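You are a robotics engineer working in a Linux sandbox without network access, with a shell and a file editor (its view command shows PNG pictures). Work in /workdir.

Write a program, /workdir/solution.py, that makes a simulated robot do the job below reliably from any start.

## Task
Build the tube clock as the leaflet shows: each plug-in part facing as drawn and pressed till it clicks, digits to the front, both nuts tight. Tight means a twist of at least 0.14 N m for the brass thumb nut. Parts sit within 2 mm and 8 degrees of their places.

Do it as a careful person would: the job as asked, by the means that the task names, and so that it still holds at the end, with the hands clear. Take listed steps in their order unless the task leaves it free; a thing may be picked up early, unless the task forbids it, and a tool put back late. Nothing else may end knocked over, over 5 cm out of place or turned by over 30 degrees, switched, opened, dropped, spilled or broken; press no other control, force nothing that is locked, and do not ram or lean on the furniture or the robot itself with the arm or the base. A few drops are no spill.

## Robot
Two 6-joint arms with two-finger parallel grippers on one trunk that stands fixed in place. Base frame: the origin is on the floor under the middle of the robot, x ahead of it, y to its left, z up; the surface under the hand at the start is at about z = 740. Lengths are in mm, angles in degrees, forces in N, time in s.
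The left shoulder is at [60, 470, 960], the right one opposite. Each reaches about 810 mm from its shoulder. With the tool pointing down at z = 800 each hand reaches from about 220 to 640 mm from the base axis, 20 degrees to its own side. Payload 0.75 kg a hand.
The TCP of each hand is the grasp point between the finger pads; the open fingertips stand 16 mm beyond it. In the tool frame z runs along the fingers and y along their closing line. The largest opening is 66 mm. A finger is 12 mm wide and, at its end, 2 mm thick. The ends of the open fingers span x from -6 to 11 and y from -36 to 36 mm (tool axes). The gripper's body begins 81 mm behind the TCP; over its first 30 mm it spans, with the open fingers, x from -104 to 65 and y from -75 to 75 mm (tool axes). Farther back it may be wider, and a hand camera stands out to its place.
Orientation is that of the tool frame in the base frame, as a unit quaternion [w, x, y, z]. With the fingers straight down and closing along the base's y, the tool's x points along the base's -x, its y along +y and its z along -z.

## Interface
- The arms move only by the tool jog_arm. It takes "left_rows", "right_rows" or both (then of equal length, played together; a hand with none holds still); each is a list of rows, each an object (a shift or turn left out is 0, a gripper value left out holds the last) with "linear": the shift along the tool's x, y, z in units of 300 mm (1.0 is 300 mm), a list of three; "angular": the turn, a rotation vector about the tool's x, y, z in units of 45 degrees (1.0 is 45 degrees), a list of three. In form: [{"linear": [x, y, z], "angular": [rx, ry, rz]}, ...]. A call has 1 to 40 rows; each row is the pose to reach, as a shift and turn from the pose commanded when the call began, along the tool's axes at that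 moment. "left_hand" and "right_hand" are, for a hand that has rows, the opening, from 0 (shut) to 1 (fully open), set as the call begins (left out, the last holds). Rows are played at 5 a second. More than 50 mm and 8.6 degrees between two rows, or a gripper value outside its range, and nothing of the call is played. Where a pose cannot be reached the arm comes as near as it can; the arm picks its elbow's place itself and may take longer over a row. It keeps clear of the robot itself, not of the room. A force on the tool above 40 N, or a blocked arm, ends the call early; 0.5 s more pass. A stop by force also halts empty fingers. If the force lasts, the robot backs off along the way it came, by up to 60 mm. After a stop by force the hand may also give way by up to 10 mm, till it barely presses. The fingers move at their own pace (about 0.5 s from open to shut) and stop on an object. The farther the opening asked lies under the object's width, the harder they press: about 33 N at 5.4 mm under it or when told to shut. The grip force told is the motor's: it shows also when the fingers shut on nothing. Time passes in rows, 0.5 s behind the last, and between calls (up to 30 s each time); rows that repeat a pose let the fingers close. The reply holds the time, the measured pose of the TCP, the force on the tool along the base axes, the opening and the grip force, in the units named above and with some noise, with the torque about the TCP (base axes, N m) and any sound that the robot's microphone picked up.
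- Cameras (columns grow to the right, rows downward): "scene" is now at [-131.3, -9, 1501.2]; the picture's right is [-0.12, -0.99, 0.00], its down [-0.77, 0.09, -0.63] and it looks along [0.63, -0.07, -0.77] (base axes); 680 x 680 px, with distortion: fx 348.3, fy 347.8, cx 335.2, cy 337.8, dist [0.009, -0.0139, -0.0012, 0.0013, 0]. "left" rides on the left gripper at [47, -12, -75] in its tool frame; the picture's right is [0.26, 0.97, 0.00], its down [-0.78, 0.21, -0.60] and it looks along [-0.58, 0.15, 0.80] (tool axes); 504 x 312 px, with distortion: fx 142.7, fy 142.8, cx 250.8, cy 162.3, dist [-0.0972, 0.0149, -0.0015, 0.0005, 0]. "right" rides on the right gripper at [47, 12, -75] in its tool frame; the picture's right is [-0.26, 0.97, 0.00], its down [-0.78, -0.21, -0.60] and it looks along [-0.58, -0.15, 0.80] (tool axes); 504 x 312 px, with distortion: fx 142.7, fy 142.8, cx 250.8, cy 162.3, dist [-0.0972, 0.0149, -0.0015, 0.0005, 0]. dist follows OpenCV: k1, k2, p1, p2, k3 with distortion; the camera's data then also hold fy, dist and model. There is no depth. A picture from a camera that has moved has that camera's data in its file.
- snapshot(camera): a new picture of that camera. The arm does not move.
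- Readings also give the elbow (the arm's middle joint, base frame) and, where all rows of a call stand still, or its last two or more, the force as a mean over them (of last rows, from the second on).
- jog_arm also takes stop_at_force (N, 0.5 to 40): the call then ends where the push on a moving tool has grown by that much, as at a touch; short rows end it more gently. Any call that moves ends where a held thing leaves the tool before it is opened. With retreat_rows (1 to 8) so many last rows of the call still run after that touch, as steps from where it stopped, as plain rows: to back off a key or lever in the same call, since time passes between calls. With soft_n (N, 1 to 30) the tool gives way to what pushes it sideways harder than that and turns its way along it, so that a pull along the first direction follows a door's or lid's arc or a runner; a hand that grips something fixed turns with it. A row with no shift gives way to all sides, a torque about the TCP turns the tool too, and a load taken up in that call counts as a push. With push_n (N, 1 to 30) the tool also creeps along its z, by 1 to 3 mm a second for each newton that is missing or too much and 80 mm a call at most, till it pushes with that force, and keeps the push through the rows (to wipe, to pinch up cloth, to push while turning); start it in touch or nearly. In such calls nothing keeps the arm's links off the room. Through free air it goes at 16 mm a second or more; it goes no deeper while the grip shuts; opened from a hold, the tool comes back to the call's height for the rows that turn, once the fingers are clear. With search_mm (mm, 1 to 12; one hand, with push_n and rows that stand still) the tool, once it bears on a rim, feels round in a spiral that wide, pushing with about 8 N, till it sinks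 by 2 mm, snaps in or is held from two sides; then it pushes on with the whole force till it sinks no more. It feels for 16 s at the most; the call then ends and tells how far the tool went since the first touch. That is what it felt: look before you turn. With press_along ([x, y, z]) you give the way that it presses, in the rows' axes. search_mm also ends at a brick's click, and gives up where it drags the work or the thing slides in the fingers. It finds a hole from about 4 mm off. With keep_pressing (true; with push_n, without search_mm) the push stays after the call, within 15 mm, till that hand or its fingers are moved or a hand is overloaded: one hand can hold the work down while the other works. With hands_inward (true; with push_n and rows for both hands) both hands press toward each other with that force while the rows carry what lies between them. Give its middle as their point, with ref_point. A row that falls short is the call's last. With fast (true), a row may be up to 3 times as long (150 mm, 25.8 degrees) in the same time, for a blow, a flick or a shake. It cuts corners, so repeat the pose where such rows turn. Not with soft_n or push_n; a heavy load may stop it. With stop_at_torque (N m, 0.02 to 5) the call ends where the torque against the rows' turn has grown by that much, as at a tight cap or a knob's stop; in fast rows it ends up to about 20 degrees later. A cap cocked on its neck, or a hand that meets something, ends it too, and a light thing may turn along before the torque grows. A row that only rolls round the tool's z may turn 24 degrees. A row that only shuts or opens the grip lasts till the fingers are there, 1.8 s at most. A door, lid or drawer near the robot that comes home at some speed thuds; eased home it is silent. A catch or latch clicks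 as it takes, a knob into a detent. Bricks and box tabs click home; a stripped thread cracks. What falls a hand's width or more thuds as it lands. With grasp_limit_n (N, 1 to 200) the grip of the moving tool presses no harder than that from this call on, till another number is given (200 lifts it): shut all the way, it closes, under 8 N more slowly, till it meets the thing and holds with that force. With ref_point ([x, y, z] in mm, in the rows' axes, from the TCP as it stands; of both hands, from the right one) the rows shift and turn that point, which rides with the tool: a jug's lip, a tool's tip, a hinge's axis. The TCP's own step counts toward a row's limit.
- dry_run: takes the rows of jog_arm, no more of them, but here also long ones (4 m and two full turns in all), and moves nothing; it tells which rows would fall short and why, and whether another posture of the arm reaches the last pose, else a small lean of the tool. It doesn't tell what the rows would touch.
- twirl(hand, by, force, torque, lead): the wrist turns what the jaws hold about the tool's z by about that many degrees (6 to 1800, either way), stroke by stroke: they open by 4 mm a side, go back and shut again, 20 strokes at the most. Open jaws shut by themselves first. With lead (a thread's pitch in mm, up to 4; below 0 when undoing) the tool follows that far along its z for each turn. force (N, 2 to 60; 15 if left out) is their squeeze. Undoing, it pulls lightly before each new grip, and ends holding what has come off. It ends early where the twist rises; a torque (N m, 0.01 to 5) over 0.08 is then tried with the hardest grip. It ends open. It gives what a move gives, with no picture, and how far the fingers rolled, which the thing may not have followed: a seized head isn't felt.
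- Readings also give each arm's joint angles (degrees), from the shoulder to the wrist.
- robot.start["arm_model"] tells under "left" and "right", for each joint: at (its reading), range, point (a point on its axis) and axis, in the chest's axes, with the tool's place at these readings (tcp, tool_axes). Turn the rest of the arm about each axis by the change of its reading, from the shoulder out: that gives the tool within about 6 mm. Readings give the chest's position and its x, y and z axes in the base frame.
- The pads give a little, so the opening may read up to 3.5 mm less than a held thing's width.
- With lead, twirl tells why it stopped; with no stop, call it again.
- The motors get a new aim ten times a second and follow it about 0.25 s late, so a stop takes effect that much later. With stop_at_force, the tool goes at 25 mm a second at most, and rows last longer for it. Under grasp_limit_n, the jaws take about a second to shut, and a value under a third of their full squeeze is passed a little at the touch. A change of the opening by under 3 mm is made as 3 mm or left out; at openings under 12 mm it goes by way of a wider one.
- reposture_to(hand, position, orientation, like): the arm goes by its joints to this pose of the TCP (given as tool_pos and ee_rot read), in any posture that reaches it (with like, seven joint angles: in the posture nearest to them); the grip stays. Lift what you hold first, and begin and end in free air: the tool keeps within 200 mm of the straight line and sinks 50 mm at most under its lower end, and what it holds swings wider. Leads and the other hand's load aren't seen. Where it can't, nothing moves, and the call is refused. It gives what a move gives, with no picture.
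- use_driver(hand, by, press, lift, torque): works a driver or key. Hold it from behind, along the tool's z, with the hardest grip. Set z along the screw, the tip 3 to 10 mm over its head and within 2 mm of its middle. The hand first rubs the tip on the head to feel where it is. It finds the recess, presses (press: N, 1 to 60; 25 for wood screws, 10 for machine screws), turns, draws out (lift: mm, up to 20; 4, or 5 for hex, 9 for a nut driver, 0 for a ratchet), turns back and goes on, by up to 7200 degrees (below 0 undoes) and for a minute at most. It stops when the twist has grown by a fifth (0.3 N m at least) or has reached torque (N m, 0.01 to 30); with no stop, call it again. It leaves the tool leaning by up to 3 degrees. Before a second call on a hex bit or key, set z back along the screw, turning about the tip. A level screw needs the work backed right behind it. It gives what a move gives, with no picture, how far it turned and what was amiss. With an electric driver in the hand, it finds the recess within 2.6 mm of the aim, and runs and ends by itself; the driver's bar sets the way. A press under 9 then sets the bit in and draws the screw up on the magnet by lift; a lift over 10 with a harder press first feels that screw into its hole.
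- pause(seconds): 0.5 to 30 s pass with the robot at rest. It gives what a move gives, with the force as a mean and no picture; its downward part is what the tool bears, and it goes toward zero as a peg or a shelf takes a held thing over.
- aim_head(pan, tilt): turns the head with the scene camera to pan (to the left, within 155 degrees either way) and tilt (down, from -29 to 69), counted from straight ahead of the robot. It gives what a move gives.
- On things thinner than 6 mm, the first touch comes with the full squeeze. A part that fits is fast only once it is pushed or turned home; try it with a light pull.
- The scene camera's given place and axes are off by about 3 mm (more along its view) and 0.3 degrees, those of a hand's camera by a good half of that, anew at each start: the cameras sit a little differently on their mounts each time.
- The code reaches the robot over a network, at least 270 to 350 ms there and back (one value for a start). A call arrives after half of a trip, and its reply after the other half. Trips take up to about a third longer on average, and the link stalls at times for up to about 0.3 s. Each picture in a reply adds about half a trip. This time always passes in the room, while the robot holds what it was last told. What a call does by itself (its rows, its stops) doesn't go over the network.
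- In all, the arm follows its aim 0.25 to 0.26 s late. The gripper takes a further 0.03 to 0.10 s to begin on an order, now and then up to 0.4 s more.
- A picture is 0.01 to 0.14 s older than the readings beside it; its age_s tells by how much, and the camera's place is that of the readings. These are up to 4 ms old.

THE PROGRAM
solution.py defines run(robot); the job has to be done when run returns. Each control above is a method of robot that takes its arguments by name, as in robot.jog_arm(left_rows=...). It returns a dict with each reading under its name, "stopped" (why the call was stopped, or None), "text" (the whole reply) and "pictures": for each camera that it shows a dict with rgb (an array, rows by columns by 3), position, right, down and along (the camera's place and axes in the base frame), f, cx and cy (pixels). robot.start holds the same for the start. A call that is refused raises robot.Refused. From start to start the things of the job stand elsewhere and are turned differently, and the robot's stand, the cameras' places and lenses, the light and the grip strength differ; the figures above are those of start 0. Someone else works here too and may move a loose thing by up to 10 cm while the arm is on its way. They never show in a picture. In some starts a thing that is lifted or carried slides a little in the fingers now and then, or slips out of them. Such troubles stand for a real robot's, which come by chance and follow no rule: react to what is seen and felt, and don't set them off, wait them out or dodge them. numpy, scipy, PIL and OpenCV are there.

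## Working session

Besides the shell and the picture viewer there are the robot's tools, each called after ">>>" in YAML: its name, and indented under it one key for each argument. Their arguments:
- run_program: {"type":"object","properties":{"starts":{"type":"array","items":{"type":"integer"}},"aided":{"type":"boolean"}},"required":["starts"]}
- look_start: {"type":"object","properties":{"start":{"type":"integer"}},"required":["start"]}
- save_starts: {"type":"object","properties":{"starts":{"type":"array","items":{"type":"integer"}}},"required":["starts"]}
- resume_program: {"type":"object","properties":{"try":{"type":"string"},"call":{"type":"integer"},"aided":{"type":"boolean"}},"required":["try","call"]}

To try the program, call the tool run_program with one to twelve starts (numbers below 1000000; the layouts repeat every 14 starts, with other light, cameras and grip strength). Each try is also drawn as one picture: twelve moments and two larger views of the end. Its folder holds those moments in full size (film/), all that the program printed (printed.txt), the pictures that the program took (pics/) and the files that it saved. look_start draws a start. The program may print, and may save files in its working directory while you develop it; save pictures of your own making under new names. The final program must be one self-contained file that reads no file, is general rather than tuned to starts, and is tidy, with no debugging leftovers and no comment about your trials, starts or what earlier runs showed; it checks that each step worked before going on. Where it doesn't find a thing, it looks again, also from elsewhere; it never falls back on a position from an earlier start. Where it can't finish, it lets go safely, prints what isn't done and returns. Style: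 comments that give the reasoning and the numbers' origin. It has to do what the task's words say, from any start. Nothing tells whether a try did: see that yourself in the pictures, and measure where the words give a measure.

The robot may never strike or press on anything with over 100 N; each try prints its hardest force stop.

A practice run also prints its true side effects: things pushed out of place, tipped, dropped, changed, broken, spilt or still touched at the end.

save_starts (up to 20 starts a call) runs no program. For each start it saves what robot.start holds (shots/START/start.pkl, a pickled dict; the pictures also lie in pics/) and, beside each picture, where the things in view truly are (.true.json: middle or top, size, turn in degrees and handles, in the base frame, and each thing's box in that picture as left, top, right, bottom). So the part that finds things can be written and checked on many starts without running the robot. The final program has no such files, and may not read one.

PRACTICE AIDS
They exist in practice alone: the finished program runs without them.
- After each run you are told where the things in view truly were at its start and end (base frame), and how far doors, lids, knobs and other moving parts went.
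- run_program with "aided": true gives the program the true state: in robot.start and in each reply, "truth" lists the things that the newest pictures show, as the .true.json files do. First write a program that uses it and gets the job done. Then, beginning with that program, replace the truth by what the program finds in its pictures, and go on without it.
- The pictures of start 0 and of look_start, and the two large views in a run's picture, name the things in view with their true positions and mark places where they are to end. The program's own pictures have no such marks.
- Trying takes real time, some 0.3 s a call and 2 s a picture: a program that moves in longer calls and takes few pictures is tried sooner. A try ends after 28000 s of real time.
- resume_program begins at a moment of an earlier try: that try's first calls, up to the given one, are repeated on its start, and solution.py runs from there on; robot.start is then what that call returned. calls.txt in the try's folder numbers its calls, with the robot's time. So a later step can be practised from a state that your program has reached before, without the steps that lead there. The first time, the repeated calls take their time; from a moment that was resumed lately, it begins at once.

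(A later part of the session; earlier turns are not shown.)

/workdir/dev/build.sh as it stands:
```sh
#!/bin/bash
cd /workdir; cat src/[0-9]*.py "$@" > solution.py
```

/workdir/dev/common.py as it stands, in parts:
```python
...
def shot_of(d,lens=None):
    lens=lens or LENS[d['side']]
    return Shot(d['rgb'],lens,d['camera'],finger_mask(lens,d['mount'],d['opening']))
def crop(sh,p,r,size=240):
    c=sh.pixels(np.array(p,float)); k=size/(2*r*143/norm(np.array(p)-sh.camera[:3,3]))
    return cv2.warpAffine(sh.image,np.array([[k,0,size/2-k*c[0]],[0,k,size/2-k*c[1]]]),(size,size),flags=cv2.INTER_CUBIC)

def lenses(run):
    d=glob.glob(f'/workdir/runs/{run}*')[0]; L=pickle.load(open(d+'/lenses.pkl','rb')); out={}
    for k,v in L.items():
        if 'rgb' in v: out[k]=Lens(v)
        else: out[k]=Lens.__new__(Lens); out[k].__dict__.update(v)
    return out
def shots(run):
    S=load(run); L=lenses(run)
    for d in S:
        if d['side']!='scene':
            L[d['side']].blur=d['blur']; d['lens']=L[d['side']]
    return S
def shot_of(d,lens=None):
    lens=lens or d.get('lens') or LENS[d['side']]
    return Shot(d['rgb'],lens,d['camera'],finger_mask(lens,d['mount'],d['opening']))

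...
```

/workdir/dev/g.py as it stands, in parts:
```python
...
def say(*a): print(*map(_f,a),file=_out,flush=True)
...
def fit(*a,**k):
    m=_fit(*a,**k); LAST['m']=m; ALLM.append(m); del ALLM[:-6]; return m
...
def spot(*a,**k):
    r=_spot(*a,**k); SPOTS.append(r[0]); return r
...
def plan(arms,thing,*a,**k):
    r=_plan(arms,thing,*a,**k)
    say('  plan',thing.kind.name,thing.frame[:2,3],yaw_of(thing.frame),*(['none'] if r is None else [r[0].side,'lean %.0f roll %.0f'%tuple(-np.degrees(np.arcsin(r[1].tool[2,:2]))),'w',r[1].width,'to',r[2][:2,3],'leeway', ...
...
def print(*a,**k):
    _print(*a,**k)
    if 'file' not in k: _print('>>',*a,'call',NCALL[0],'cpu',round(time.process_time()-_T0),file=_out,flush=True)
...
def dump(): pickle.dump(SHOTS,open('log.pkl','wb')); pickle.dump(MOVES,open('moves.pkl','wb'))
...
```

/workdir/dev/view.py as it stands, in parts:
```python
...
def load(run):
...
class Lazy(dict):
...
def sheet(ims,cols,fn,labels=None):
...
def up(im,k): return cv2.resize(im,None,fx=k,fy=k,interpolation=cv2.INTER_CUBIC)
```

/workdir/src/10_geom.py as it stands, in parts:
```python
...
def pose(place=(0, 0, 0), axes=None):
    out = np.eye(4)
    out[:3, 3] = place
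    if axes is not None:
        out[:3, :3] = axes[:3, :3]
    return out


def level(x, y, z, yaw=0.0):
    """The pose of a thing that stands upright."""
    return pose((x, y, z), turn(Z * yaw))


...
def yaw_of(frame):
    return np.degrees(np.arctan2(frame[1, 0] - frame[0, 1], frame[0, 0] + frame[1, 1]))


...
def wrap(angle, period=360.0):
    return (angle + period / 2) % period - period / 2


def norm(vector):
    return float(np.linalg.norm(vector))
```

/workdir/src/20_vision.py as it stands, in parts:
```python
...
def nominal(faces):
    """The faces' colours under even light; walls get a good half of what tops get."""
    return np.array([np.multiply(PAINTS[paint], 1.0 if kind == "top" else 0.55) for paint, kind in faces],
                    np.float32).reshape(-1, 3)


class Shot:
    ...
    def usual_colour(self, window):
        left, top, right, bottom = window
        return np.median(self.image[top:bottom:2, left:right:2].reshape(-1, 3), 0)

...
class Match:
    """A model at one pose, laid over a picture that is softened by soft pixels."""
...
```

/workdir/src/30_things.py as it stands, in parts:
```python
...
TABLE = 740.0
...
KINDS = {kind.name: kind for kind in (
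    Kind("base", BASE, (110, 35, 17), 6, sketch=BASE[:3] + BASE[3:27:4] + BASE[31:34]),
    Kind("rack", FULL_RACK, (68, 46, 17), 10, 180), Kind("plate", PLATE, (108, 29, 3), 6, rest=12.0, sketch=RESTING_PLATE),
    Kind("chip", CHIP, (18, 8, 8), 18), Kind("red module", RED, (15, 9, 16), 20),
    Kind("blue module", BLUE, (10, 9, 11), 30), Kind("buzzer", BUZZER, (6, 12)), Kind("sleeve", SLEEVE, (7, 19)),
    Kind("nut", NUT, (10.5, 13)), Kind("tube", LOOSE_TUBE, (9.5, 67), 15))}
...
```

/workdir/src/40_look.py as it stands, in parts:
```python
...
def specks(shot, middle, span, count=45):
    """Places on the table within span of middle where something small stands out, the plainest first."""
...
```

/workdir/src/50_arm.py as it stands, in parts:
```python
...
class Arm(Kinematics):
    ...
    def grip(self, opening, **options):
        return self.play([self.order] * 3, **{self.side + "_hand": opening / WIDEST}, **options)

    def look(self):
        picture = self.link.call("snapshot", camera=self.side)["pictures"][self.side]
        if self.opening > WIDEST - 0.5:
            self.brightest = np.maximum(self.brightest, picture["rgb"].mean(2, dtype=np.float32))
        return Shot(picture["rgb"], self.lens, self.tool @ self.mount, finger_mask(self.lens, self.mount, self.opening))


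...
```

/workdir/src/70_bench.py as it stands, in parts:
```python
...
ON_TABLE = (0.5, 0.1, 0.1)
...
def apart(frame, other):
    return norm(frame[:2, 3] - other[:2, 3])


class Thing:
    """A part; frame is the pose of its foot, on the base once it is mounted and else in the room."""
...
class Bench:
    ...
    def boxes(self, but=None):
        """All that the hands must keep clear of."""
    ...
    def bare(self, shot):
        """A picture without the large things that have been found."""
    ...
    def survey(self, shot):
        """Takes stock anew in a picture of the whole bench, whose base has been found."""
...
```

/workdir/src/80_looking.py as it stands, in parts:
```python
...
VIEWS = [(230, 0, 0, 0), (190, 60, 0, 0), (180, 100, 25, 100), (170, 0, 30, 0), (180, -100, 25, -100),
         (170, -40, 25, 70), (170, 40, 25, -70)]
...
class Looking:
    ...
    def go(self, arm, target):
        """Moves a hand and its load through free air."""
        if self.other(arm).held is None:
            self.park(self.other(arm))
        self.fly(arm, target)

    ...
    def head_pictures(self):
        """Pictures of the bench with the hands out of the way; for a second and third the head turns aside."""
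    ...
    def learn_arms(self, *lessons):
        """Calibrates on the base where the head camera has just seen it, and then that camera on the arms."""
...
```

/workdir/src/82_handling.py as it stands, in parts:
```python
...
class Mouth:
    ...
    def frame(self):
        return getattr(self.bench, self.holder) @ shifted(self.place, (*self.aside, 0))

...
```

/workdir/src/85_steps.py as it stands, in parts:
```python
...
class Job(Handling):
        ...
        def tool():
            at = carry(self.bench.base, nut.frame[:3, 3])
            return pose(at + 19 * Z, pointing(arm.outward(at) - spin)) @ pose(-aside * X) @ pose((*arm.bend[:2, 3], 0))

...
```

```bash
cd /workdir/dev && export OMP_NUM_THREADS=1 && cat ../runs/045_start0/out.txt | tail -12; timeout 100 python - <<'EOF'
from common import *
S=load('045_start0')
ims=[up(d['rgb'][:200,80:430],2.4) for d in S if d['side']!='scene']
sheet(ims,2,'/workdir/v/a.png')
EOF
```

```text
survey #0 base err [1.9 4.0 0.0] 0.9 plat [1.4 4.3 0.0] -0.3|slee [-1.0 4.4 0.0]|slee [2.0 4.1 0.0]|nut [1.1 4.5 0.0]|nut [1.6 3.7 0.0]|blue [0.7 3.0 -0.5] -10.0|chip [1.8 3.6 0.0] -5.0|buzz [2.2 3.5 0.0]|red  [0.0 2.4 0.0] 7.0 rack 
60 880 40 [701.7 35.4 943.7] -90.0
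a pose is beyond the right arm's reach
-40 880 70 [675.0 -70.3 915.4] 14.61
-120 880 60 [680.7 -146.0 926.4] 13.0
-120 820 60 [680.7 -146.0 866.4] 10.16
-20 820 70 [675.4 -51.0 855.4] 5.36
70 820 40 [701.8 45.3 883.7] -90.0
a pose is beyond the right arm's reach
```

View /workdir/v/a.png

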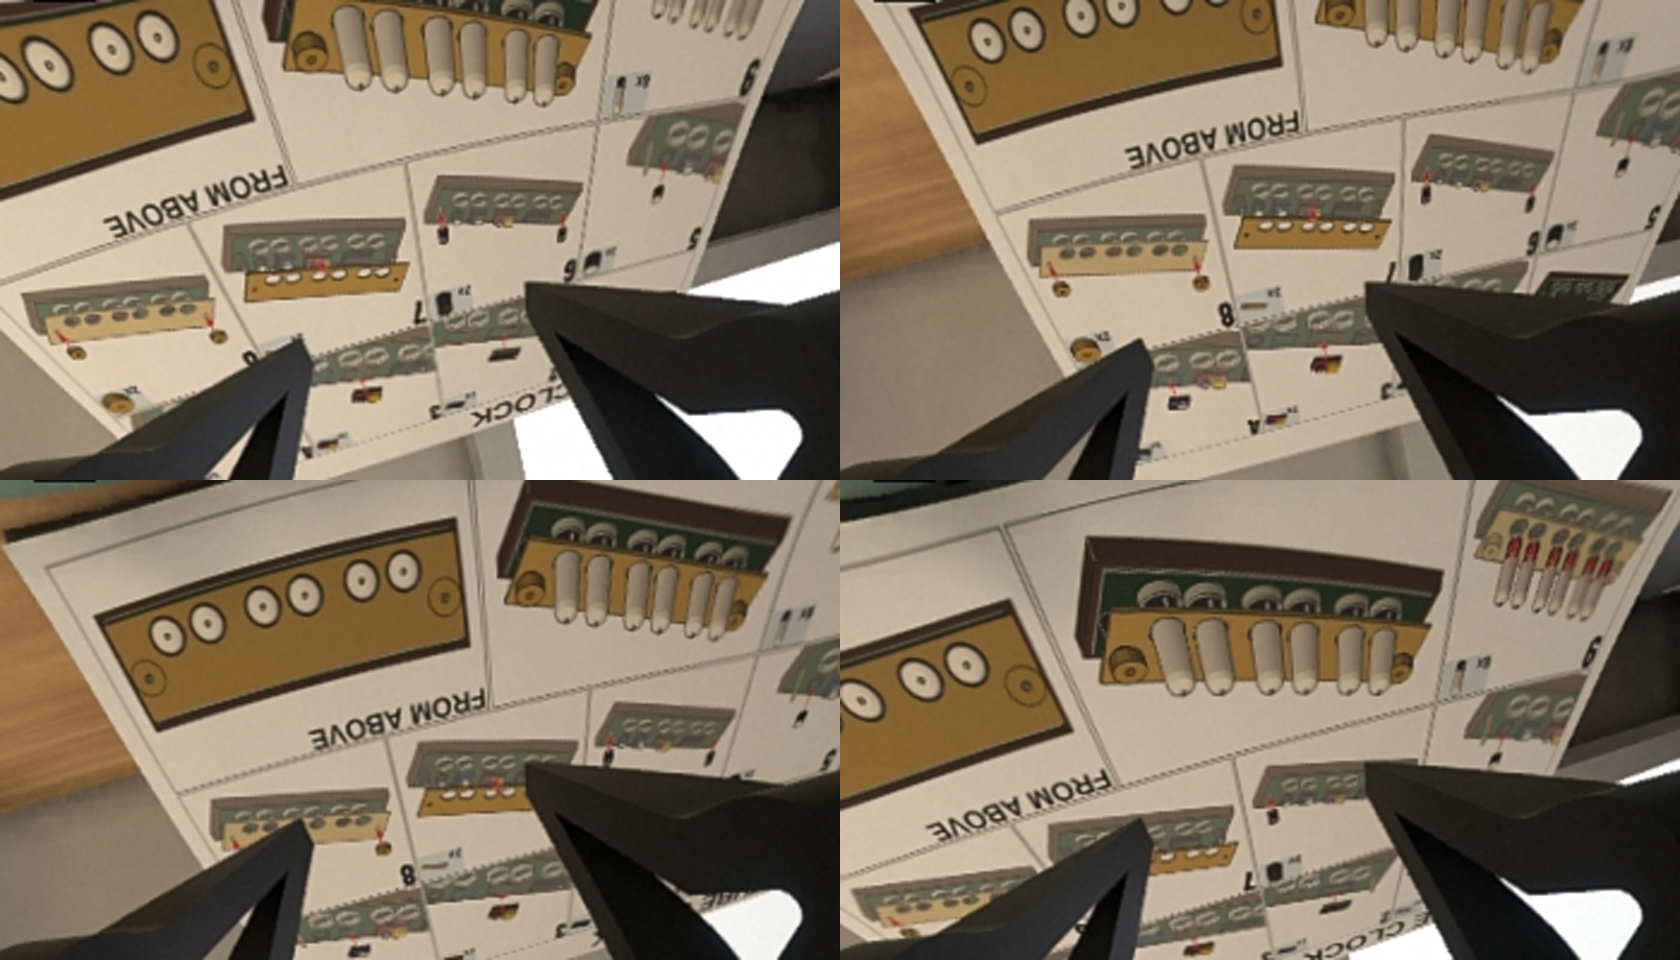

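```bash
cd /workdir/dev && export OMP_NUM_THREADS=1 && timeout 100 python - <<'EOF'
from common import *
S=load('045_start0')
C=pickle.load(open('close.pkl','rb'))
ims=[];lab=[]
H=[d for d in S if d['side']!='scene']
for d,(x,y) in ((H[0],(352,75)),(H[1],(378,65)),(H[2],(410,85)),(H[3],(355,105))):
    ims.append(up(d['rgb'][y-20:y+20,x-20:x+20],5)[::-1,::-1]); lab.append('leaf')
for o in C:
    if o['name']=='buzzer' and len(ims)<21:
        d=Lazy(o['d']); sh=shot_of(d); ims.append(crop(sh,np.r_[o['true']['centre'][:2],748],16,200)); lab.append(f"{o['run'][-2:]} {o['true']['yaw']}")
sheet(ims,7,'/workdir/v/a.png',lab)
EOF
```

```text
(no output)
```

View /workdir/v/a.png

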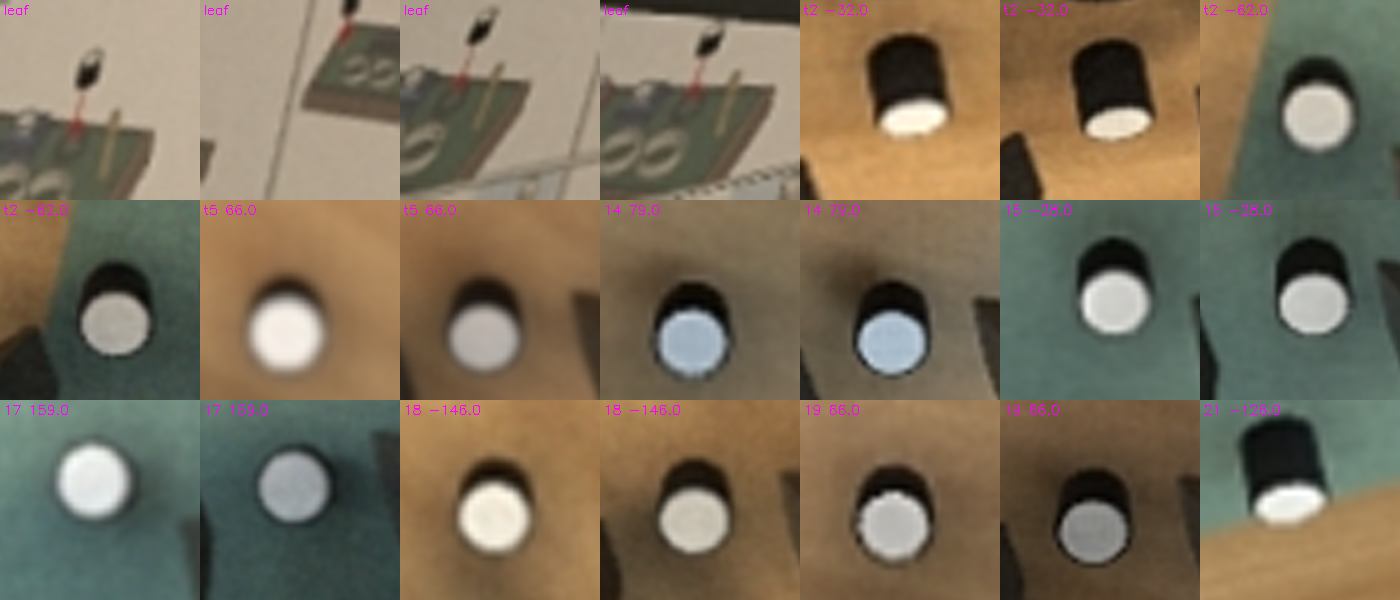

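```bash
cd /workdir && cat > dev/x.py <<'EOF'
def main(job):
    job.survey(); b=job.bench
    job.learn_arms((job.arms[1],VIEWS[:5]))
    arm=job.arms[1]; arm.grip(34)
    shot=b.bare(next(job.head_pictures()))
    P=[p for p in specks(shot,np.array([515.,-250,TABLE]),np.array([300,450]),60) if all(apart(pose(p),t.frame)>16 for t in b.loose)]
    P=[p for p in P if apart(pose(p),pose(arm.shoulder))<720][:22]
    P.sort(key=lambda p:(round(p[1]/100),p[0]))
    for p in P:
        th=Thing(KINDS['nut'],pose(p))
        c=plan([arm],th,[(0,pose(p))],b.boxes(),True,0)
        if c is None: continue
        try:
            job.go(arm,th.frame@c[1].tool@pose(-50*Z)); arm.look(); SHOTS[-1]['place']=p
        except Trouble as t: say(t)
EOF
dev/build.sh dev/g.py dev/x.py
```

```text
(no output)
```

>>> run_program:
  starts: [14,17,22]
  aided: true

```text
start 14: the program ran to its end; ended at 135 s after 61 calls; force stops 0; side effects: none; picture: runs/046_start14/film.png
truly, at the start (base frame, mm): clock base middle [434.0, -39.0, 764.0], turned -152.0 degrees; gold cover plate middle [605.0, -13.0, 753.0], turned -89.0 degrees; black sleeve middle [588.0, -219.0, 749.0], turned 28.0 degrees; black sleeve middle [484.0, -231.0, 749.0], turned 68.0 degrees; controller chip middle [504.0, -191.0, 744.0], turned 167.0 degrees; red power module middle [443.0, -223.0, 748.0], turned -167.0 degrees; blue timer module middle [395.0, -189.0, 746.0], turned -110.0 degrees; round buzzer middle [355.0, -350.0, 746.0], turned 79.0 degrees; brass thumb nut middle [548.0, -293.0, 746.0], turned -114.0 degrees; brass thumb nut middle [641.0, -191.0, 746.0], turned -85.0 degrees; digit tube middle [571.0, 261.0, 778.0], turned -89.0 degrees; digit tube middle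 [565.0, 216.0, 778.0], turned -111.0 degrees; digit tube middle [559.0, 170.0, 778.0], turned -72.0 degrees; digit tube middle [622.0, 255.0, 778.0], turned -102.0 degrees; digit tube middle [616.0, 209.0, 778.0], turned -85.0 degrees; digit tube middle [610.0, 163.0, 778.0], turned -125.0 degrees
truly, at the end (base frame, mm): clock base middle [434.0, -39.0, 764.0], turned -152.0 degrees; gold cover plate middle [605.0, -13.0, 753.0], turned -89.0 degrees; black sleeve middle [588.0, -219.0, 749.0], turned 28.0 degrees; black sleeve middle [484.0, -231.0, 749.0], turned 68.0 degrees; controller chip middle [504.0, -191.0, 744.0], turned 167.0 degrees; red power module middle [443.0, -223.0, 748.0], turned -167.0 degrees; blue timer module middle [395.0, -189.0, 746.0], turned -110.0 degrees; round buzzer middle [355.0, -350.0, 746.0], turned 79.0 degrees; brass thumb nut middle [548.0, -293.0, 746.0], turned -114.0 degrees; brass thumb nut middle [641.0, -191.0, 746.0], turned -85.0 degrees; digit tube middle [571.0, 261.0, 778.0], turned -89.0 degrees; digit tube middle [565.0, 216.0, 778.0], turned -111.0 degrees; digit tube middle [559.0, 170.0, 778.0], turned -72.0 degrees; digit tube middle [622.0, 255.0, 778.0], turned -102.0 degrees; digit tube middle [616.0, 209.0, 778.0], turned -85.0 degrees; digit tube middle [610.0, 163.0, 778.0], turned -125.0 degrees

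start 17: the program ran to its end; ended at 134 s after 59 calls; force stops 0; side effects: none; picture: runs/046_start17/film.png
truly, at the start (base frame, mm): clock base middle [342.0, 34.0, 764.0], turned -97.0 degrees; gold cover plate middle [581.0, -183.0, 753.0], turned -87.0 degrees; black sleeve middle [531.0, -321.0, 749.0], turned -61.0 degrees; black sleeve middle [402.0, -107.0, 749.0], turned -158.0 degrees; controller chip middle [601.0, -464.0, 744.0], turned -64.0 degrees; red power module middle [513.0, -164.0, 748.0], turned 82.0 degrees; blue timer module middle [401.0, -186.0, 746.0], turned -144.0 degrees; brass thumb nut middle [591.0, -337.0, 746.0], turned -116.0 degrees; brass thumb nut middle [668.0, -280.0, 746.0], turned -100.0 degrees; digit tube middle [472.0, 145.0, 778.0], turned -83.0 degrees; digit tube middle [471.0, 99.0, 778.0], turned -105.0 degrees; digit tube middle [470.0, 53.0, 778.0], turned -66.0 degrees; digit tube middle [524.0, 144.0, 778.0], turned -96.0 degrees; digit tube middle [523.0, 98.0, 778.0], turned -79.0 degrees; digit tube middle [522.0, 52.0, 778.0], turned -119.0 degrees; cover rest middle [581.0, -183.0, 746.0], turned -89.0 degrees
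truly, at the end (base frame, mm): clock base middle [342.0, 34.0, 764.0], turned -97.0 degrees; gold cover plate middle [581.0, -183.0, 753.0], turned -87.0 degrees; black sleeve middle [531.0, -321.0, 749.0], turned -61.0 degrees; black sleeve middle [402.0, -107.0, 749.0], turned -158.0 degrees; controller chip middle [601.0, -464.0, 744.0], turned -64.0 degrees; red power module middle [513.0, -164.0, 748.0], turned 82.0 degrees; blue timer module middle [401.0, -186.0, 746.0], turned -144.0 degrees; round buzzer middle [660.0, -221.0, 746.0], turned 159.0 degrees; brass thumb nut middle [591.0, -337.0, 746.0], turned -116.0 degrees; brass thumb nut middle [668.0, -280.0, 746.0], turned -100.0 degrees; digit tube middle [472.0, 145.0, 778.0], turned -83.0 degrees; digit tube middle [471.0, 99.0, 778.0], turned -105.0 degrees; digit tube middle [470.0, 53.0, 778.0], turned -66.0 degrees; digit tube middle [524.0, 144.0, 778.0], turned -96.0 degrees; digit tube middle [523.0, 98.0, 778.0], turned -79.0 degrees; digit tube middle [522.0, 52.0, 778.0], turned -119.0 degrees

start 22: the program ran to its end; ended at 141 s after 59 calls; force stops 0; side effects: none; picture: runs/046_start22/film.png
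truly, at the start (base frame, mm): clock base middle [379.0, 67.0, 764.0], turned 136.0 degrees; gold cover plate middle [645.0, 97.0, 753.0], turned -86.0 degrees; black sleeve middle [570.0, 21.0, 749.0], turned -92.0 degrees; black sleeve middle [429.0, -204.0, 749.0], turned -80.0 degrees; controller chip middle [511.0, -177.0, 744.0], turned -98.0 degrees; red power module middle [649.0, -163.0, 748.0], turned -78.0 degrees; blue timer module middle [710.0, -240.0, 746.0], turned 136.0 degrees; round buzzer middle [485.0, -128.0, 746.0], turned -98.0 degrees; brass thumb nut middle [577.0, -116.0, 746.0], turned -53.0 degrees; brass thumb nut middle [594.0, -201.0, 746.0], turned -108.0 degrees; digit tube middle [427.0, 348.0, 778.0], turned -97.0 degrees; digit tube middle [415.0, 303.0, 778.0], turned -119.0 degrees; digit tube middle [403.0, 259.0, 778.0], turned -80.0 degrees; digit tube middle [477.0, 334.0, 778.0], turned -110.0 degrees; digit tube middle [466.0, 290.0, 778.0], turned -93.0 degrees; digit tube middle [454.0, 245.0, 778.0], turned -133.0 degrees
truly, at the end (base frame, mm): clock base middle [379.0, 67.0, 764.0], turned 136.0 degrees; gold cover plate middle [645.0, 97.0, 753.0], turned -86.0 degrees; black sleeve middle [570.0, 21.0, 749.0], turned -92.0 degrees; black sleeve middle [429.0, -204.0, 749.0], turned -80.0 degrees; controller chip middle [511.0, -177.0, 744.0], turned -98.0 degrees; red power module middle [649.0, -163.0, 748.0], turned -78.0 degrees; blue timer module middle [710.0, -240.0, 746.0], turned 136.0 degrees; round buzzer middle [485.0, -128.0, 746.0], turned -98.0 degrees; brass thumb nut middle [577.0, -116.0, 746.0], turned -53.0 degrees; brass thumb nut middle [594.0, -201.0, 746.0], turned -108.0 degrees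; digit tube middle [427.0, 348.0, 778.0], turned -97.0 degrees; digit tube middle [415.0, 303.0, 778.0], turned -119.0 degrees; digit tube middle [403.0, 259.0, 778.0], turned -80.0 degrees; digit tube middle [477.0, 334.0, 778.0], turned -110.0 degrees; digit tube middle [466.0, 290.0, 778.0], turned -93.0 degrees; digit tube middle [454.0, 245.0, 778.0], turned -133.0 degrees
```

```bash
cd /workdir/dev && export OMP_NUM_THREADS=1 && timeout 100 python - <<'EOF'
from common import *
ims=[];lab=[];out=[]
for run in ('046_start14','046_start17','046_start22'):
    S=shots(run)
    for i,d in enumerate(S):
        if 'place' in d:
            ims.append(crop(shot_of(d),d['place']+5*Z,35,130)); lab.append(f"{run[-2:]} {i} {d['place'][0]:.0f},{d['place'][1]:.0f}")
            out.append(dict(run=run,i=i,name=None,aim=d['place'],blur=d['blur'],d={k:d[k] for k in ('side','camera','mount','opening','file')}))
pickle.dump(out,open('neg.pkl','wb'))
sheet(ims,11,'/workdir/v/a.png',lab)
EOF
```

```text
Traceback (most recent call last):
  File "<stdin>", line 4, in <module>
  File "/workdir/dev/common.py", line 26, in shots
    S=load(run); L=lenses(run)
                   ~~~~~~^^^^^
  File "/workdir/dev/common.py", line 20, in lenses
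    d=glob.glob(f'/workdir/runs/{run}*')[0]; L=pickle.load(open(d+'/lenses.pkl','rb')); out={}
                                                           ~~~~^^^^^^^^^^^^^^^^^^^^^^
FileNotFoundError: [Errno 2] No such file or directory: '/workdir/runs/046_start14/lenses.pkl'
```

View /workdir/v/a.png

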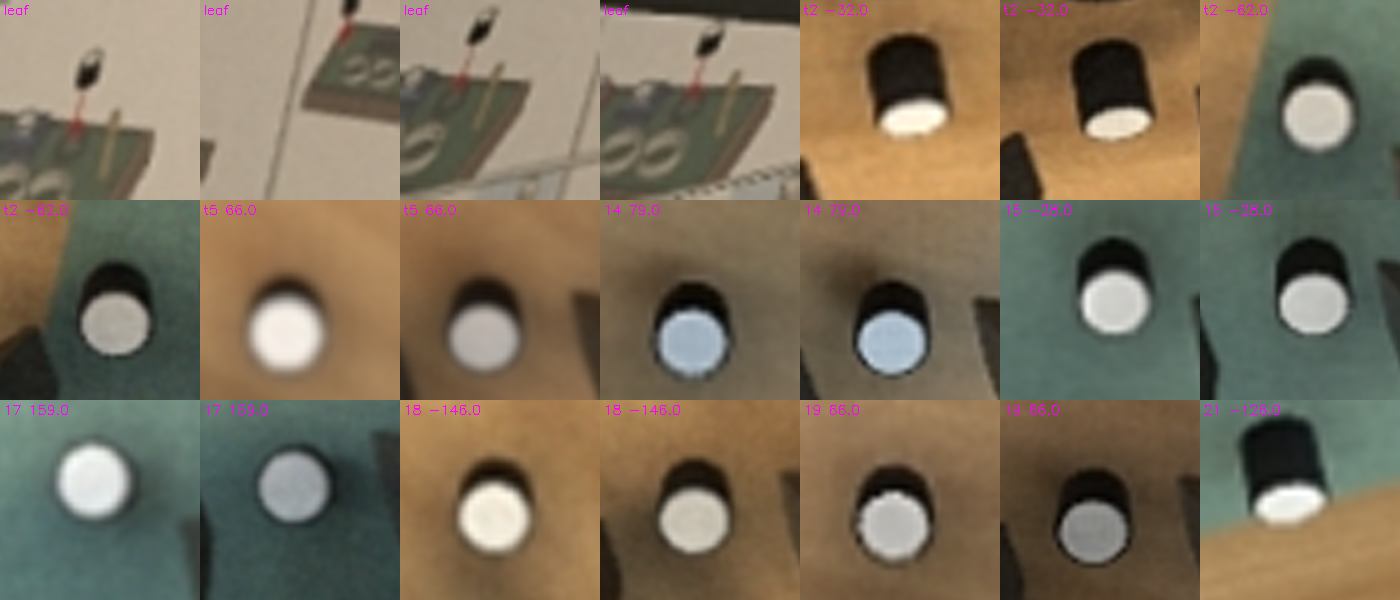

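```bash
cd /workdir/dev && for s in 14 17 22; do cp ../runs/043_start$s/lenses.pkl ../runs/046_start$s/; done; export OMP_NUM_THREADS=1 && timeout 100 python - <<'EOF'
from common import *
ims=[];lab=[];out=[]
for run in ('046_start14','046_start17','046_start22'):
    S=shots(run)
    for i,d in enumerate(S):
        if 'place' in d:
            ims.append(crop(shot_of(d),d['place']+5*Z,35,130)); lab.append(f"{run[-2:]} {i} {d['place'][0]:.0f},{d['place'][1]:.0f}")
            out.append(dict(run=run,i=i,name=None,aim=d['place'],blur=d['blur'],d={k:d[k] for k in ('side','camera','mount','opening','file')}))
pickle.dump(out,open('neg.pkl','wb'))
sheet(ims,11,'/workdir/v/a.png',lab)
EOF
```

```text
(no output)
```

View /workdir/v/a.png

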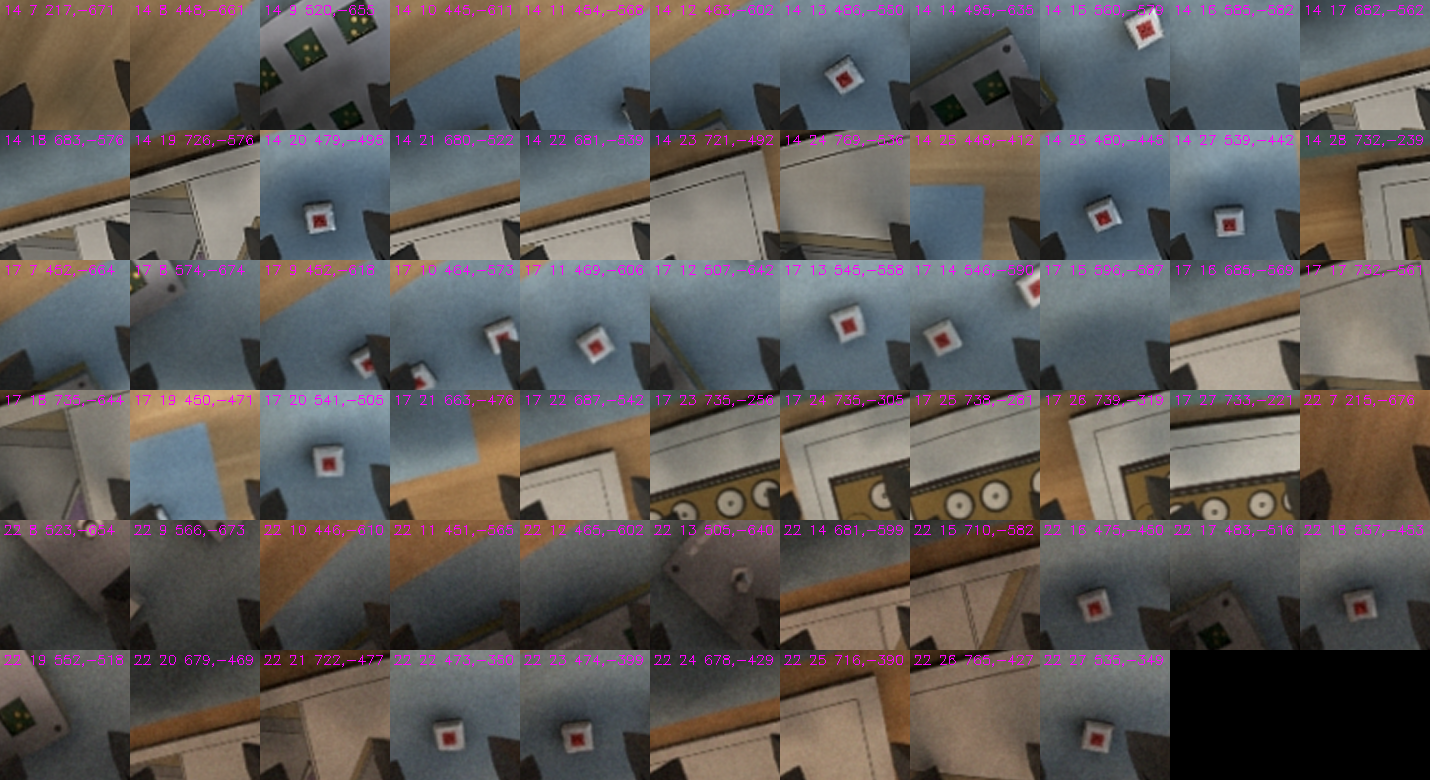

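```bash
cd /workdir/dev && cat > u3.py <<'EOF'
from common import *
import time
from multiprocessing import Pool
C=pickle.load(open('close.pkl','rb')); N=pickle.load(open('neg.pkl','rb'))
SM=['chip','red module','blue module','buzzer','sleeve','nut']
LL={}
def sh_(o):
    if o['run'] not in LL: LL[o['run']]=lenses(o['run'])
    L=LL[o['run']][o['d']['side']]; L.blur=o['blur']; return shot_of(Lazy(o['d']),L)
def cands(shot,kind,frame,span):
    turns=[0] if kind.round else range(0,360,90)
    reach=span*shot.lens.focus[0]/norm(frame[:3,3]-shot.camera[:3,3])
    starts=[frame@level(0,0,0,y) for y in turns]
    starts+=[spot(shot,kind.solids,s,reach)[1] for s in starts]
    out=[]
    for s in starts:
        m=fit(shot,kind.solids,s,(4,4,*ON_TABLE,0.01 if kind.round else 10),(3,1.5,0.5))
        if not m.shown: continue
        st=Match(shot,kind.solids,m.frame,1.2,stiff=1e5)
        area=(m.shares[...,1:]*m.weight[...,None]).sum((0,1))
        out.append(dict(score=m.score,stiff=st.score,frame=m.frame,faces=m.faces,colours=m.colours,area=area,shown=m.shown,ground=m.ground[m.weight>0].mean(0),usual=shot.usual_colour((0,0,504,200))))
    return out
def work(a):
    k,o=a; rng=np.random.default_rng(k); shot=sh_(o); R={}
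    for name in SM:
        if name==o['name']:
            t=o['true']; f=level(*(np.array(t['centre'][:2])+rng.normal(0,3,2)),TABLE,t['yaw']+rng.uniform(-14,14)+90*rng.integers(4))
        elif o['name'] is None or k%3==0: f=level(*o['aim'][:2],TABLE,rng.uniform(0,360))
        else: continue
        R[name]=cands(shot,KINDS[name],f,12)
    return dict(o,R=R)
if __name__=='__main__':
    t=time.time()
    with Pool(2) as p: out=p.map(work,list(enumerate(C+N)),4)
    pickle.dump(out,open('u3.pkl','wb')); print(time.time()-t)
EOF
export OMP_NUM_THREADS=1; timeout 570 python u3.py
```

```text
218.16300415992737
```

```bash
cd /workdir/dev && cat > u4.py <<'EOF'
from common import *
O=pickle.load(open('u3.pkl','rb'))
SM=['chip','red module','blue module','buzzer','sleeve','nut']
def like(c):
    E=nominal(c['faces']); A=np.sqrt(c['area']); col=np.maximum(c['colours'],0)
    # one gain and one grey offset
    X_=np.stack([E.ravel(),np.ones(E.size)],1); w=np.repeat(A,3)
    p=np.linalg.lstsq(X_*np.sqrt(w)[:,None],col.ravel()*np.sqrt(w),rcond=None)[0]
    mu=np.average(col.ravel(),weights=w); me=np.average(E.ravel(),weights=w)
    r=np.average((col.ravel()-mu)*(E.ravel()-me),weights=w)/np.sqrt(np.average((col.ravel()-mu)**2,weights=w)*np.average((E.ravel()-me)**2,weights=w)+1e-9)
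    return r,p[0]/(np.mean(c['usual'])/145)
for name in SM:
    P=[];Ng=[]
    for o in O:
        if name not in o['R'] or not o['R'][name]: continue
        b=max(o['R'][name],key=lambda c:c['score']+.3*like(c)[0]); tag=o['run'][-2:]+'#%d'%o['i']
        if o['name']==name:
            t=o['true']; e=norm(b['frame'][:2,3]-t['centre'][:2]); ey=0 if KINDS[name].round else abs(wrap(yaw_of(b['frame'])-t['yaw']))
            P.append((b['score'],b['stiff'],*like(b),e,ey,tag))
        else: Ng.append((b['score'],b['stiff'],*like(b),tag+' '+str(o['name'])[:4]))
    a=np.array([p[:6] for p in P]); print('==',name,len(P),'min',a.min(0),'med',np.median(a,0),'max',a.max(0))
    for p in sorted(P,key=lambda p:p[0]+p[2])[:3]+[p for p in P if p[5]>8 or p[4]>4]: print('   pos',np.array(p[:6]),p[6])
    for p in sorted(Ng,key=lambda p:-p[0]-p[2])[:6]: print('   neg',np.array(p[:4]),p[4])
EOF
timeout 100 python u4.py
```

```text
== chip 27 min [ 0.51 -0.1   0.88  0.5   1.54  0.03] med [0.86 0.79 0.97 0.82 2.5  0.36] max [ 0.94  0.89  1.    1.44  6.46 15.91]
   pos [ 0.51 -0.1   0.88  0.79  1.98 15.91] 21#24
   pos [0.71 0.37 0.94 1.44 5.43 0.87] 22#23
   pos [0.69 0.57 0.98 0.97 2.04 0.8 ] 16#26
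   pos [0.87 0.81 0.99 1.13 4.43 0.42] t5#23
   pos [0.88 0.79 0.97 0.74 4.96 0.13] t5#24
   pos [0.88 0.84 0.98 0.93 6.12 0.58] 14#23
   pos [0.87 0.87 0.96 0.76 6.46 0.59] 14#24
   pos [0.87 0.73 0.99 1.21 4.29 0.72] 21#23
   pos [ 0.51 -0.1   0.88  0.79  1.98 15.91] 21#24
   pos [0.71 0.37 0.94 1.44 5.43 0.87] 22#23
   pos [0.87 0.82 0.99 0.68 5.11 0.58] 24#23
   pos [0.81 0.79 0.99 0.58 5.27 0.26] 24#24
   neg [0.87 0.69 0.87 1.28] 17#27 None
   neg [0.9  0.72 0.81 1.36] 17#24 None
   neg [0.83 0.63 0.85 1.13] 17#23 None
   neg [0.66 0.07 0.92 1.54] 15#33 red 
   neg [0.74 0.44 0.8  0.91] 17#25 None
   neg [ 0.63 -0.21  0.89  0.46] 14#9 None
== red module 25 min [0.76 0.64 0.84 0.33 1.62 0.08] med [0.94 0.85 0.93 0.68 3.05 0.39] max [0.97 0.92 0.98 1.25 5.74 1.01]
   pos [0.76 0.73 0.95 0.53 3.63 0.1 ] 24#30
   pos [0.9  0.77 0.84 0.47 5.15 0.73] 21#30
   pos [0.88 0.64 0.87 0.61 4.82 0.74] t5#30
   pos [0.92 0.83 0.96 0.87 5.74 0.62] t5#29
   pos [0.88 0.64 0.87 0.61 4.82 0.74] t5#30
   pos [0.95 0.85 0.93 0.8  5.74 0.7 ] 14#29
   pos [0.92 0.81 0.92 0.68 5.68 0.08] 14#30
   pos [0.9  0.7  0.87 0.53 4.95 0.32] 21#29
   pos [0.9  0.77 0.84 0.47 5.15 0.73] 21#30
   neg [ 0.83 -0.4   0.68  0.59] 22#15 None
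   neg [ 0.7  -0.29  0.79  0.29] 23#39 blue
   neg [0.64 0.4  0.85 0.8 ] 17#25 None
   neg [ 0.81 -0.6   0.64  0.57] 17#23 None
   neg [ 0.81 -0.74  0.63  0.56] 17#24 None
   neg [0.59 0.07 0.82 1.01] t2#45 buzz
== blue module 36 min [0.79 0.55 0.87 0.38 1.34 0.01] med [0.95 0.85 0.95 0.85 2.29 0.42] max [0.98 0.92 0.98 1.29 6.5  1.18]
   pos [0.81 0.55 0.87 0.58 3.47 0.47] 17#31
   pos [0.79 0.71 0.94 0.4  6.49 0.1 ] t5#36
   pos [0.85 0.73 0.93 0.42 5.97 1.01] t5#35
   pos [0.96 0.83 0.96 0.97 6.5  0.39] t2#8
   pos [0.95 0.84 0.93 0.75 6.09 0.23] t2#9
   pos [0.85 0.73 0.93 0.42 5.97 1.01] t5#35
   pos [0.79 0.71 0.94 0.4  6.49 0.1 ] t5#36
   pos [0.95 0.85 0.96 1.18 5.74 0.36] 14#35
   pos [0.97 0.77 0.92 1.29 6.06 1.02] 14#36
   pos [0.96 0.85 0.95 0.98 5.41 0.6 ] 16#8
   pos [0.95 0.84 0.95 0.83 5.73 0.56] 16#9
   pos [0.87 0.78 0.95 0.38 4.3  0.63] 19#40
   pos [0.86 0.84 0.98 0.47 4.64 0.27] 19#41
   pos [0.96 0.88 0.94 0.77 5.93 0.58] 24#35
   pos [0.96 0.83 0.94 0.77 6.31 0.38] 24#36
   neg [0.8  0.6  0.75 0.7 ] 17#25 None
   neg [ 0.77 -0.    0.72  0.67] 14#18 None
   neg [ 0.77 -0.31  0.7   0.67] 17#22 None
   neg [0.9  0.82 0.55 0.28] 17#26 None
   neg [ 0.67 -0.41  0.77  0.37] t5#53 slee
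   neg [ 0.81 -0.24  0.61  0.59] 22#14 None
== buzzer 26 min [0.93 0.91 0.98 0.59 1.61 0.  ] med [0.98 0.97 0.99 0.95 3.03 0.  ] max [0.99 0.98 1.   1.22 5.66 0.  ]
   pos [0.93 0.91 1.   0.94 2.97 0.  ] 17#37
   pos [0.96 0.93 0.99 0.64 3.71 0.  ] 19#47
   pos [0.97 0.94 0.99 0.9  4.19 0.  ] 21#45
   pos [0.99 0.98 1.   0.92 4.78 0.  ] t5#41
   pos [0.99 0.98 0.99 0.74 5.55 0.  ] t5#42
   pos [0.97 0.96 0.99 0.97 5.45 0.  ] 14#41
   pos [0.97 0.96 0.99 0.91 5.65 0.  ] 14#42
   pos [0.98 0.98 1.   1.18 5.66 0.  ] 21#41
   pos [0.97 0.97 1.   1.18 5.33 0.  ] 21#42
   pos [0.97 0.94 0.99 0.9  4.19 0.  ] 21#45
   pos [0.98 0.98 1.   1.13 4.86 0.  ] 24#43
   pos [0.98 0.98 1.   0.97 4.97 0.  ] 24#44
   neg [0.89 0.69 0.99 0.7 ] 20#41 blue
   neg [0.87 0.7  0.99 0.91] 21#35 blue
   neg [0.86 0.54 0.98 0.45] 23#39 blue
   neg [0.83 0.64 0.99 0.71] 18#35 blue
   neg [0.84 0.81 0.96 0.17] 17#55 slee
   neg [0.81 0.58 0.97 0.68] 17#30 blue
== sleeve 42 min [0.84 0.84 0.9  0.47 1.72 0.  ] med [0.98 0.97 0.99 1.14 3.67 0.  ] max [0.99 0.99 1.   1.59 7.25 0.  ]
   pos [0.84 0.84 0.99 1.51 5.08 0.  ] 21#57
   pos [0.96 0.91 0.9  0.54 5.42 0.  ] t5#53
   pos [0.97 0.94 0.9  0.66 6.47 0.  ] 24#57
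   pos [0.99 0.98 0.98 1.28 5.   0.  ] t5#47
   pos [0.98 0.97 0.97 1.18 5.89 0.  ] t5#48
   pos [0.96 0.91 0.9  0.54 5.42 0.  ] t5#53
   pos [0.98 0.95 0.93 0.47 6.36 0.  ] t5#54
   pos [0.99 0.98 0.98 1.15 5.84 0.  ] 14#47
   pos [0.97 0.96 0.98 1.1  5.93 0.  ] 14#48
   pos [0.98 0.98 0.99 1.09 5.7  0.  ] 14#53
   pos [0.98 0.98 0.99 1.14 4.92 0.  ] 14#54
   pos [0.9  0.91 1.   1.21 5.31 0.  ] 18#60
   pos [0.98 0.97 0.96 0.49 4.51 0.  ] 19#58
   pos [0.95 0.96 0.99 1.5  5.15 0.  ] 21#56
   pos [0.84 0.84 0.99 1.51 5.08 0.  ] 21#57
   pos [0.97 0.95 0.96 0.84 6.08 0.  ] 24#56
   pos [0.97 0.94 0.9  0.66 6.47 0.  ] 24#57
   pos [0.99 0.99 0.99 1.17 7.2  0.  ] 24#62
   pos [0.98 0.98 0.99 0.98 7.25 0.  ] 24#63
   neg [0.81 0.72 0.95 2.63] 22#22 None
   neg [0.81 0.54 0.95 1.94] 17#20 None
   neg [0.82 0.64 0.94 2.08] 14#13 None
   neg [0.81 0.53 0.93 1.93] 17#13 None
   neg [0.76 0.6  0.92 1.76] 22#18 None
   neg [0.71 0.58 0.95 2.36] 14#26 None
== nut 45 min [0.64 0.64 0.9  0.58 0.78 0.  ] med [0.93 0.91 0.98 0.87 3.33 0.  ] max [0.97 0.95 0.99 1.26 7.77 0.  ]
   pos [0.66 0.79 0.9  0.59 2.96 0.  ] 17#69
   pos [0.64 0.64 0.98 0.74 2.54 0.  ] 19#76
   pos [0.75 0.76 0.98 0.79 2.65 0.  ] 19#75
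   pos [0.84 0.85 0.97 0.76 5.86 0.  ] t5#66
   pos [0.84 0.78 0.98 0.58 6.51 0.  ] t5#67
   pos [0.96 0.94 0.99 0.87 5.85 0.  ] t5#81
   pos [0.92 0.91 0.99 0.89 6.85 0.  ] t5#82
   pos [0.92 0.91 0.99 0.77 5.9  0.  ] 14#70
   pos [0.86 0.83 0.99 0.62 6.09 0.  ] 14#71
   pos [0.94 0.92 0.97 0.92 5.05 0.  ] 14#84
   pos [0.94 0.91 0.95 0.97 6.2  0.  ] 14#85
   pos [0.93 0.92 0.99 0.79 4.02 0.  ] 19#72
   pos [0.93 0.91 0.98 0.81 4.41 0.  ] 19#79
   pos [0.94 0.91 0.97 0.84 4.24 0.  ] 21#72
   pos [0.92 0.91 0.97 0.77 4.29 0.  ] 21#73
   pos [0.94 0.9  0.96 0.96 4.12 0.  ] 21#86
   pos [0.94 0.85 0.97 0.99 6.91 0.  ] 24#75
   pos [0.93 0.87 0.96 0.96 7.21 0.  ] 24#76
   pos [0.93 0.88 0.97 0.91 7.69 0.  ] 24#89
   pos [0.92 0.88 0.96 0.92 7.77 0.  ] 24#90
   neg [0.8  0.79 0.98 0.7 ] 17#26 None
   neg [0.67 0.67 0.95 0.93] 17#24 None
   neg [0.7  0.25 0.88 0.27] 23#39 blue
   neg [0.63 0.62 0.93 0.93] 17#23 None
   neg [0.62 0.06 0.88 0.59] 22#15 None
   neg [ 0.56 -3.15  0.92  0.29] 14#25 None
```

```bash
cd /workdir/runs && grep -l "left the tool\|no longer in the hand" */out.txt */printed.txt 2>/dev/null | sed 's/\/.*//' | sort -u | while read r; do echo "$r: $(grep -h 'no longer' $r/printed.txt | head -3 | tr '\n' ' ')"; done; echo; for r in 043_start19 043_start20; do grep -n -B6 -A3 "left the tool\|no longer" $r/out.txt | cut -c1-220 | head -24; echo; done; grep -c "took" 04[13]*/out.txt | tr '\n' ' '
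```

```text
007_start3: 
032_start1: Trying again: the red module is no longer in the hand. 
032_start3: Trying again: the blue module is no longer in the hand. 
032_start6: Trying again: the red module is no longer in the hand. Trying again: the red module is no longer in the hand. Trying again: the blue module is no longer in the hand. 
039_start3: 
043_start19: Trouble: the base is no longer in the hand. Trouble: the nut is no longer in the hand. 
043_start20: Trouble: the base is no longer in the hand. 

4-  plan base [383.9 -21.3] -128.36 right lean -0 roll -0 w 19 to [300.0 -20.0] leeway 13.29 23.58
5-   loose #8 base 0.91 spot 0.00 moved [0.0 -0.4 -0.1] err [2.9 1.3 0.0] -0.4
6-   loose #9 base 0.88 spot 0.00 moved [0.1 0.4 0.1] err [3.0 1.7 0.0] -0.4
7-   gripped #10 0.84 moved [-0.3 0.0 -0.0 -0.1] tip 19.02 err [3.2 1.9 0.0] -0.2
8-  took base open 17.1 grip 33.1 call 31
9-   held #11 0.85 moved [-0.1 -0.2 -0.1 0.5 -0.4 0.3] err [2.4 1.9 -0.3] -0.6 tilt 1
10:   call 33 stopped in row 9 (right hand): the held thing left the tool; the 
11:>> Trouble: the base is no longer in the hand. call 33 cpu 29
12-== recover call 33 last shot #11 last scores 0.88 0.84 0.85
13- line 1978, in place_base  line 1875, in set_down  line 1429, in go  line 1435, in fly  line 1443, in check_hold
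14-survey #12 base err [2.2 1.9 0.0] 0.1 plat [3.3 2.0 0.0] 0.2|slee [2.6 0.2 0.0]|slee [3.1 -0.5 0.0]|buzz [2.7 0.3 0.0]|nut [4.4 0.6 0.0]|nut [5.6 -1.3 0.0]|chip [1.4 0.8 -0.0] -1.0|blue [4.6 -1.0 -0.5] -8.0|red  [1.5 
--
138-  plan nut [518.1 -304.8] 0.0 right lean -0 roll -0 w 21.0 to [308.6 -117.6] leeway 24.57 37.4
139-   loose #71 nut 0.95 spot 0.69 moved [-2.3 0.1 -0.0] err [3.7 0.3 0.0]
140-   loose #72 nut 0.90 spot 0.71 moved [0.4 0.3 -0.0] err [4.1 0.6 0.0]
141-   table right 1.61 err [3.4 0.4 1.6]
142-   gripped #73 0.86 moved [-1.0 -0.2 -0.0 -0.0] tip 2.38 err [3.8 -0.1 1.6] tilt 1
143-  took nut open 18.9 grip 32.9 call 387
144:   call 388 stopped in row 5 (right hand): the held thing left the tool; the 
145:>> Trouble: the nut is no longer in the hand. call 388 cpu 125
146-== recover call 388 last shot #73 last scores 0.90 0.86
147- line 1858, in insert  line 1809, in hover  line 1429, in go  line 1435, in fly  line 1443, in check_hold
148-survey #74 base err [4.3 1.7 0.0] -0.1 nut [7.3 -1.7 0.0]|nut [1.4 -0.0 0.0] tilt 180 rack 

10-  plan base [512.1 71.0] -95.94 left lean -0 roll -0 w 19 to [300.0 -20.0] leeway 0.81 16.13
11-   loose #11 base 0.94 spot 0.00 moved [-0.4 0.8 0.1] err [-1.3 2.8 0.0] 0.1
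12-   loose #12 base 0.87 spot 0.00 moved [-0.0 -0.2 -0.1] err [-1.3 2.6 0.0] 0.0
13-   gripped #13 0.86 moved [0.2 -0.0 0.0 0.4] tip 19.87 err [-1.3 2.7 -0.0] -0.4
14-  took base open 17.1 grip 30.6 call 64
15-   held #14 0.88 moved [0.1 0.0 0.1 0.0 0.1 -0.1] err [-1.1 2.5 -1.2] -0.2 tilt 2
16:   call 66 stopped in row 11 (left hand): the held thing left the tool; the 
17:>> Trouble: the base is no longer in the hand. call 66 cpu 33
18-== recover call 66 last shot #14 last scores 0.87 0.86 0.88
19- line 1978, in place_base  line 1875, in set_down  line 1429, in go  line 1435, in fly  line 1443, in check_hold
20-survey #15 base err [-0.8 2.3 0.0] -0.5 plat [-1.7 2.4 0.0] 0.0|slee [0.1 2.5 0.0]|slee [-0.9 3.9 0.0]|nut [-0.8 1.6 0.0]|red  [-2.7 2.3 0.0] 4.0|buzz [-1.2 3.7 0.0]|nut [-2.6 3.7 0.0]|blue [-0.3 1.7 -0.5] 13.0|chip [

041_start2/out.txt:18 041_start5/out.txt:17 043_start14/out.txt:16 043_start15/out.txt:19 043_start16/out.txt:2 043_start17/out.txt:9 043_start18/out.txt:18 043_start19/out.txt:11 043_start20/out.txt:5 043_start21/out.txt:18 043_start22/out.txt:1 043_start23/out.txt:20 043_start24/out.txt:17 043_start25/out.txt:1 
```

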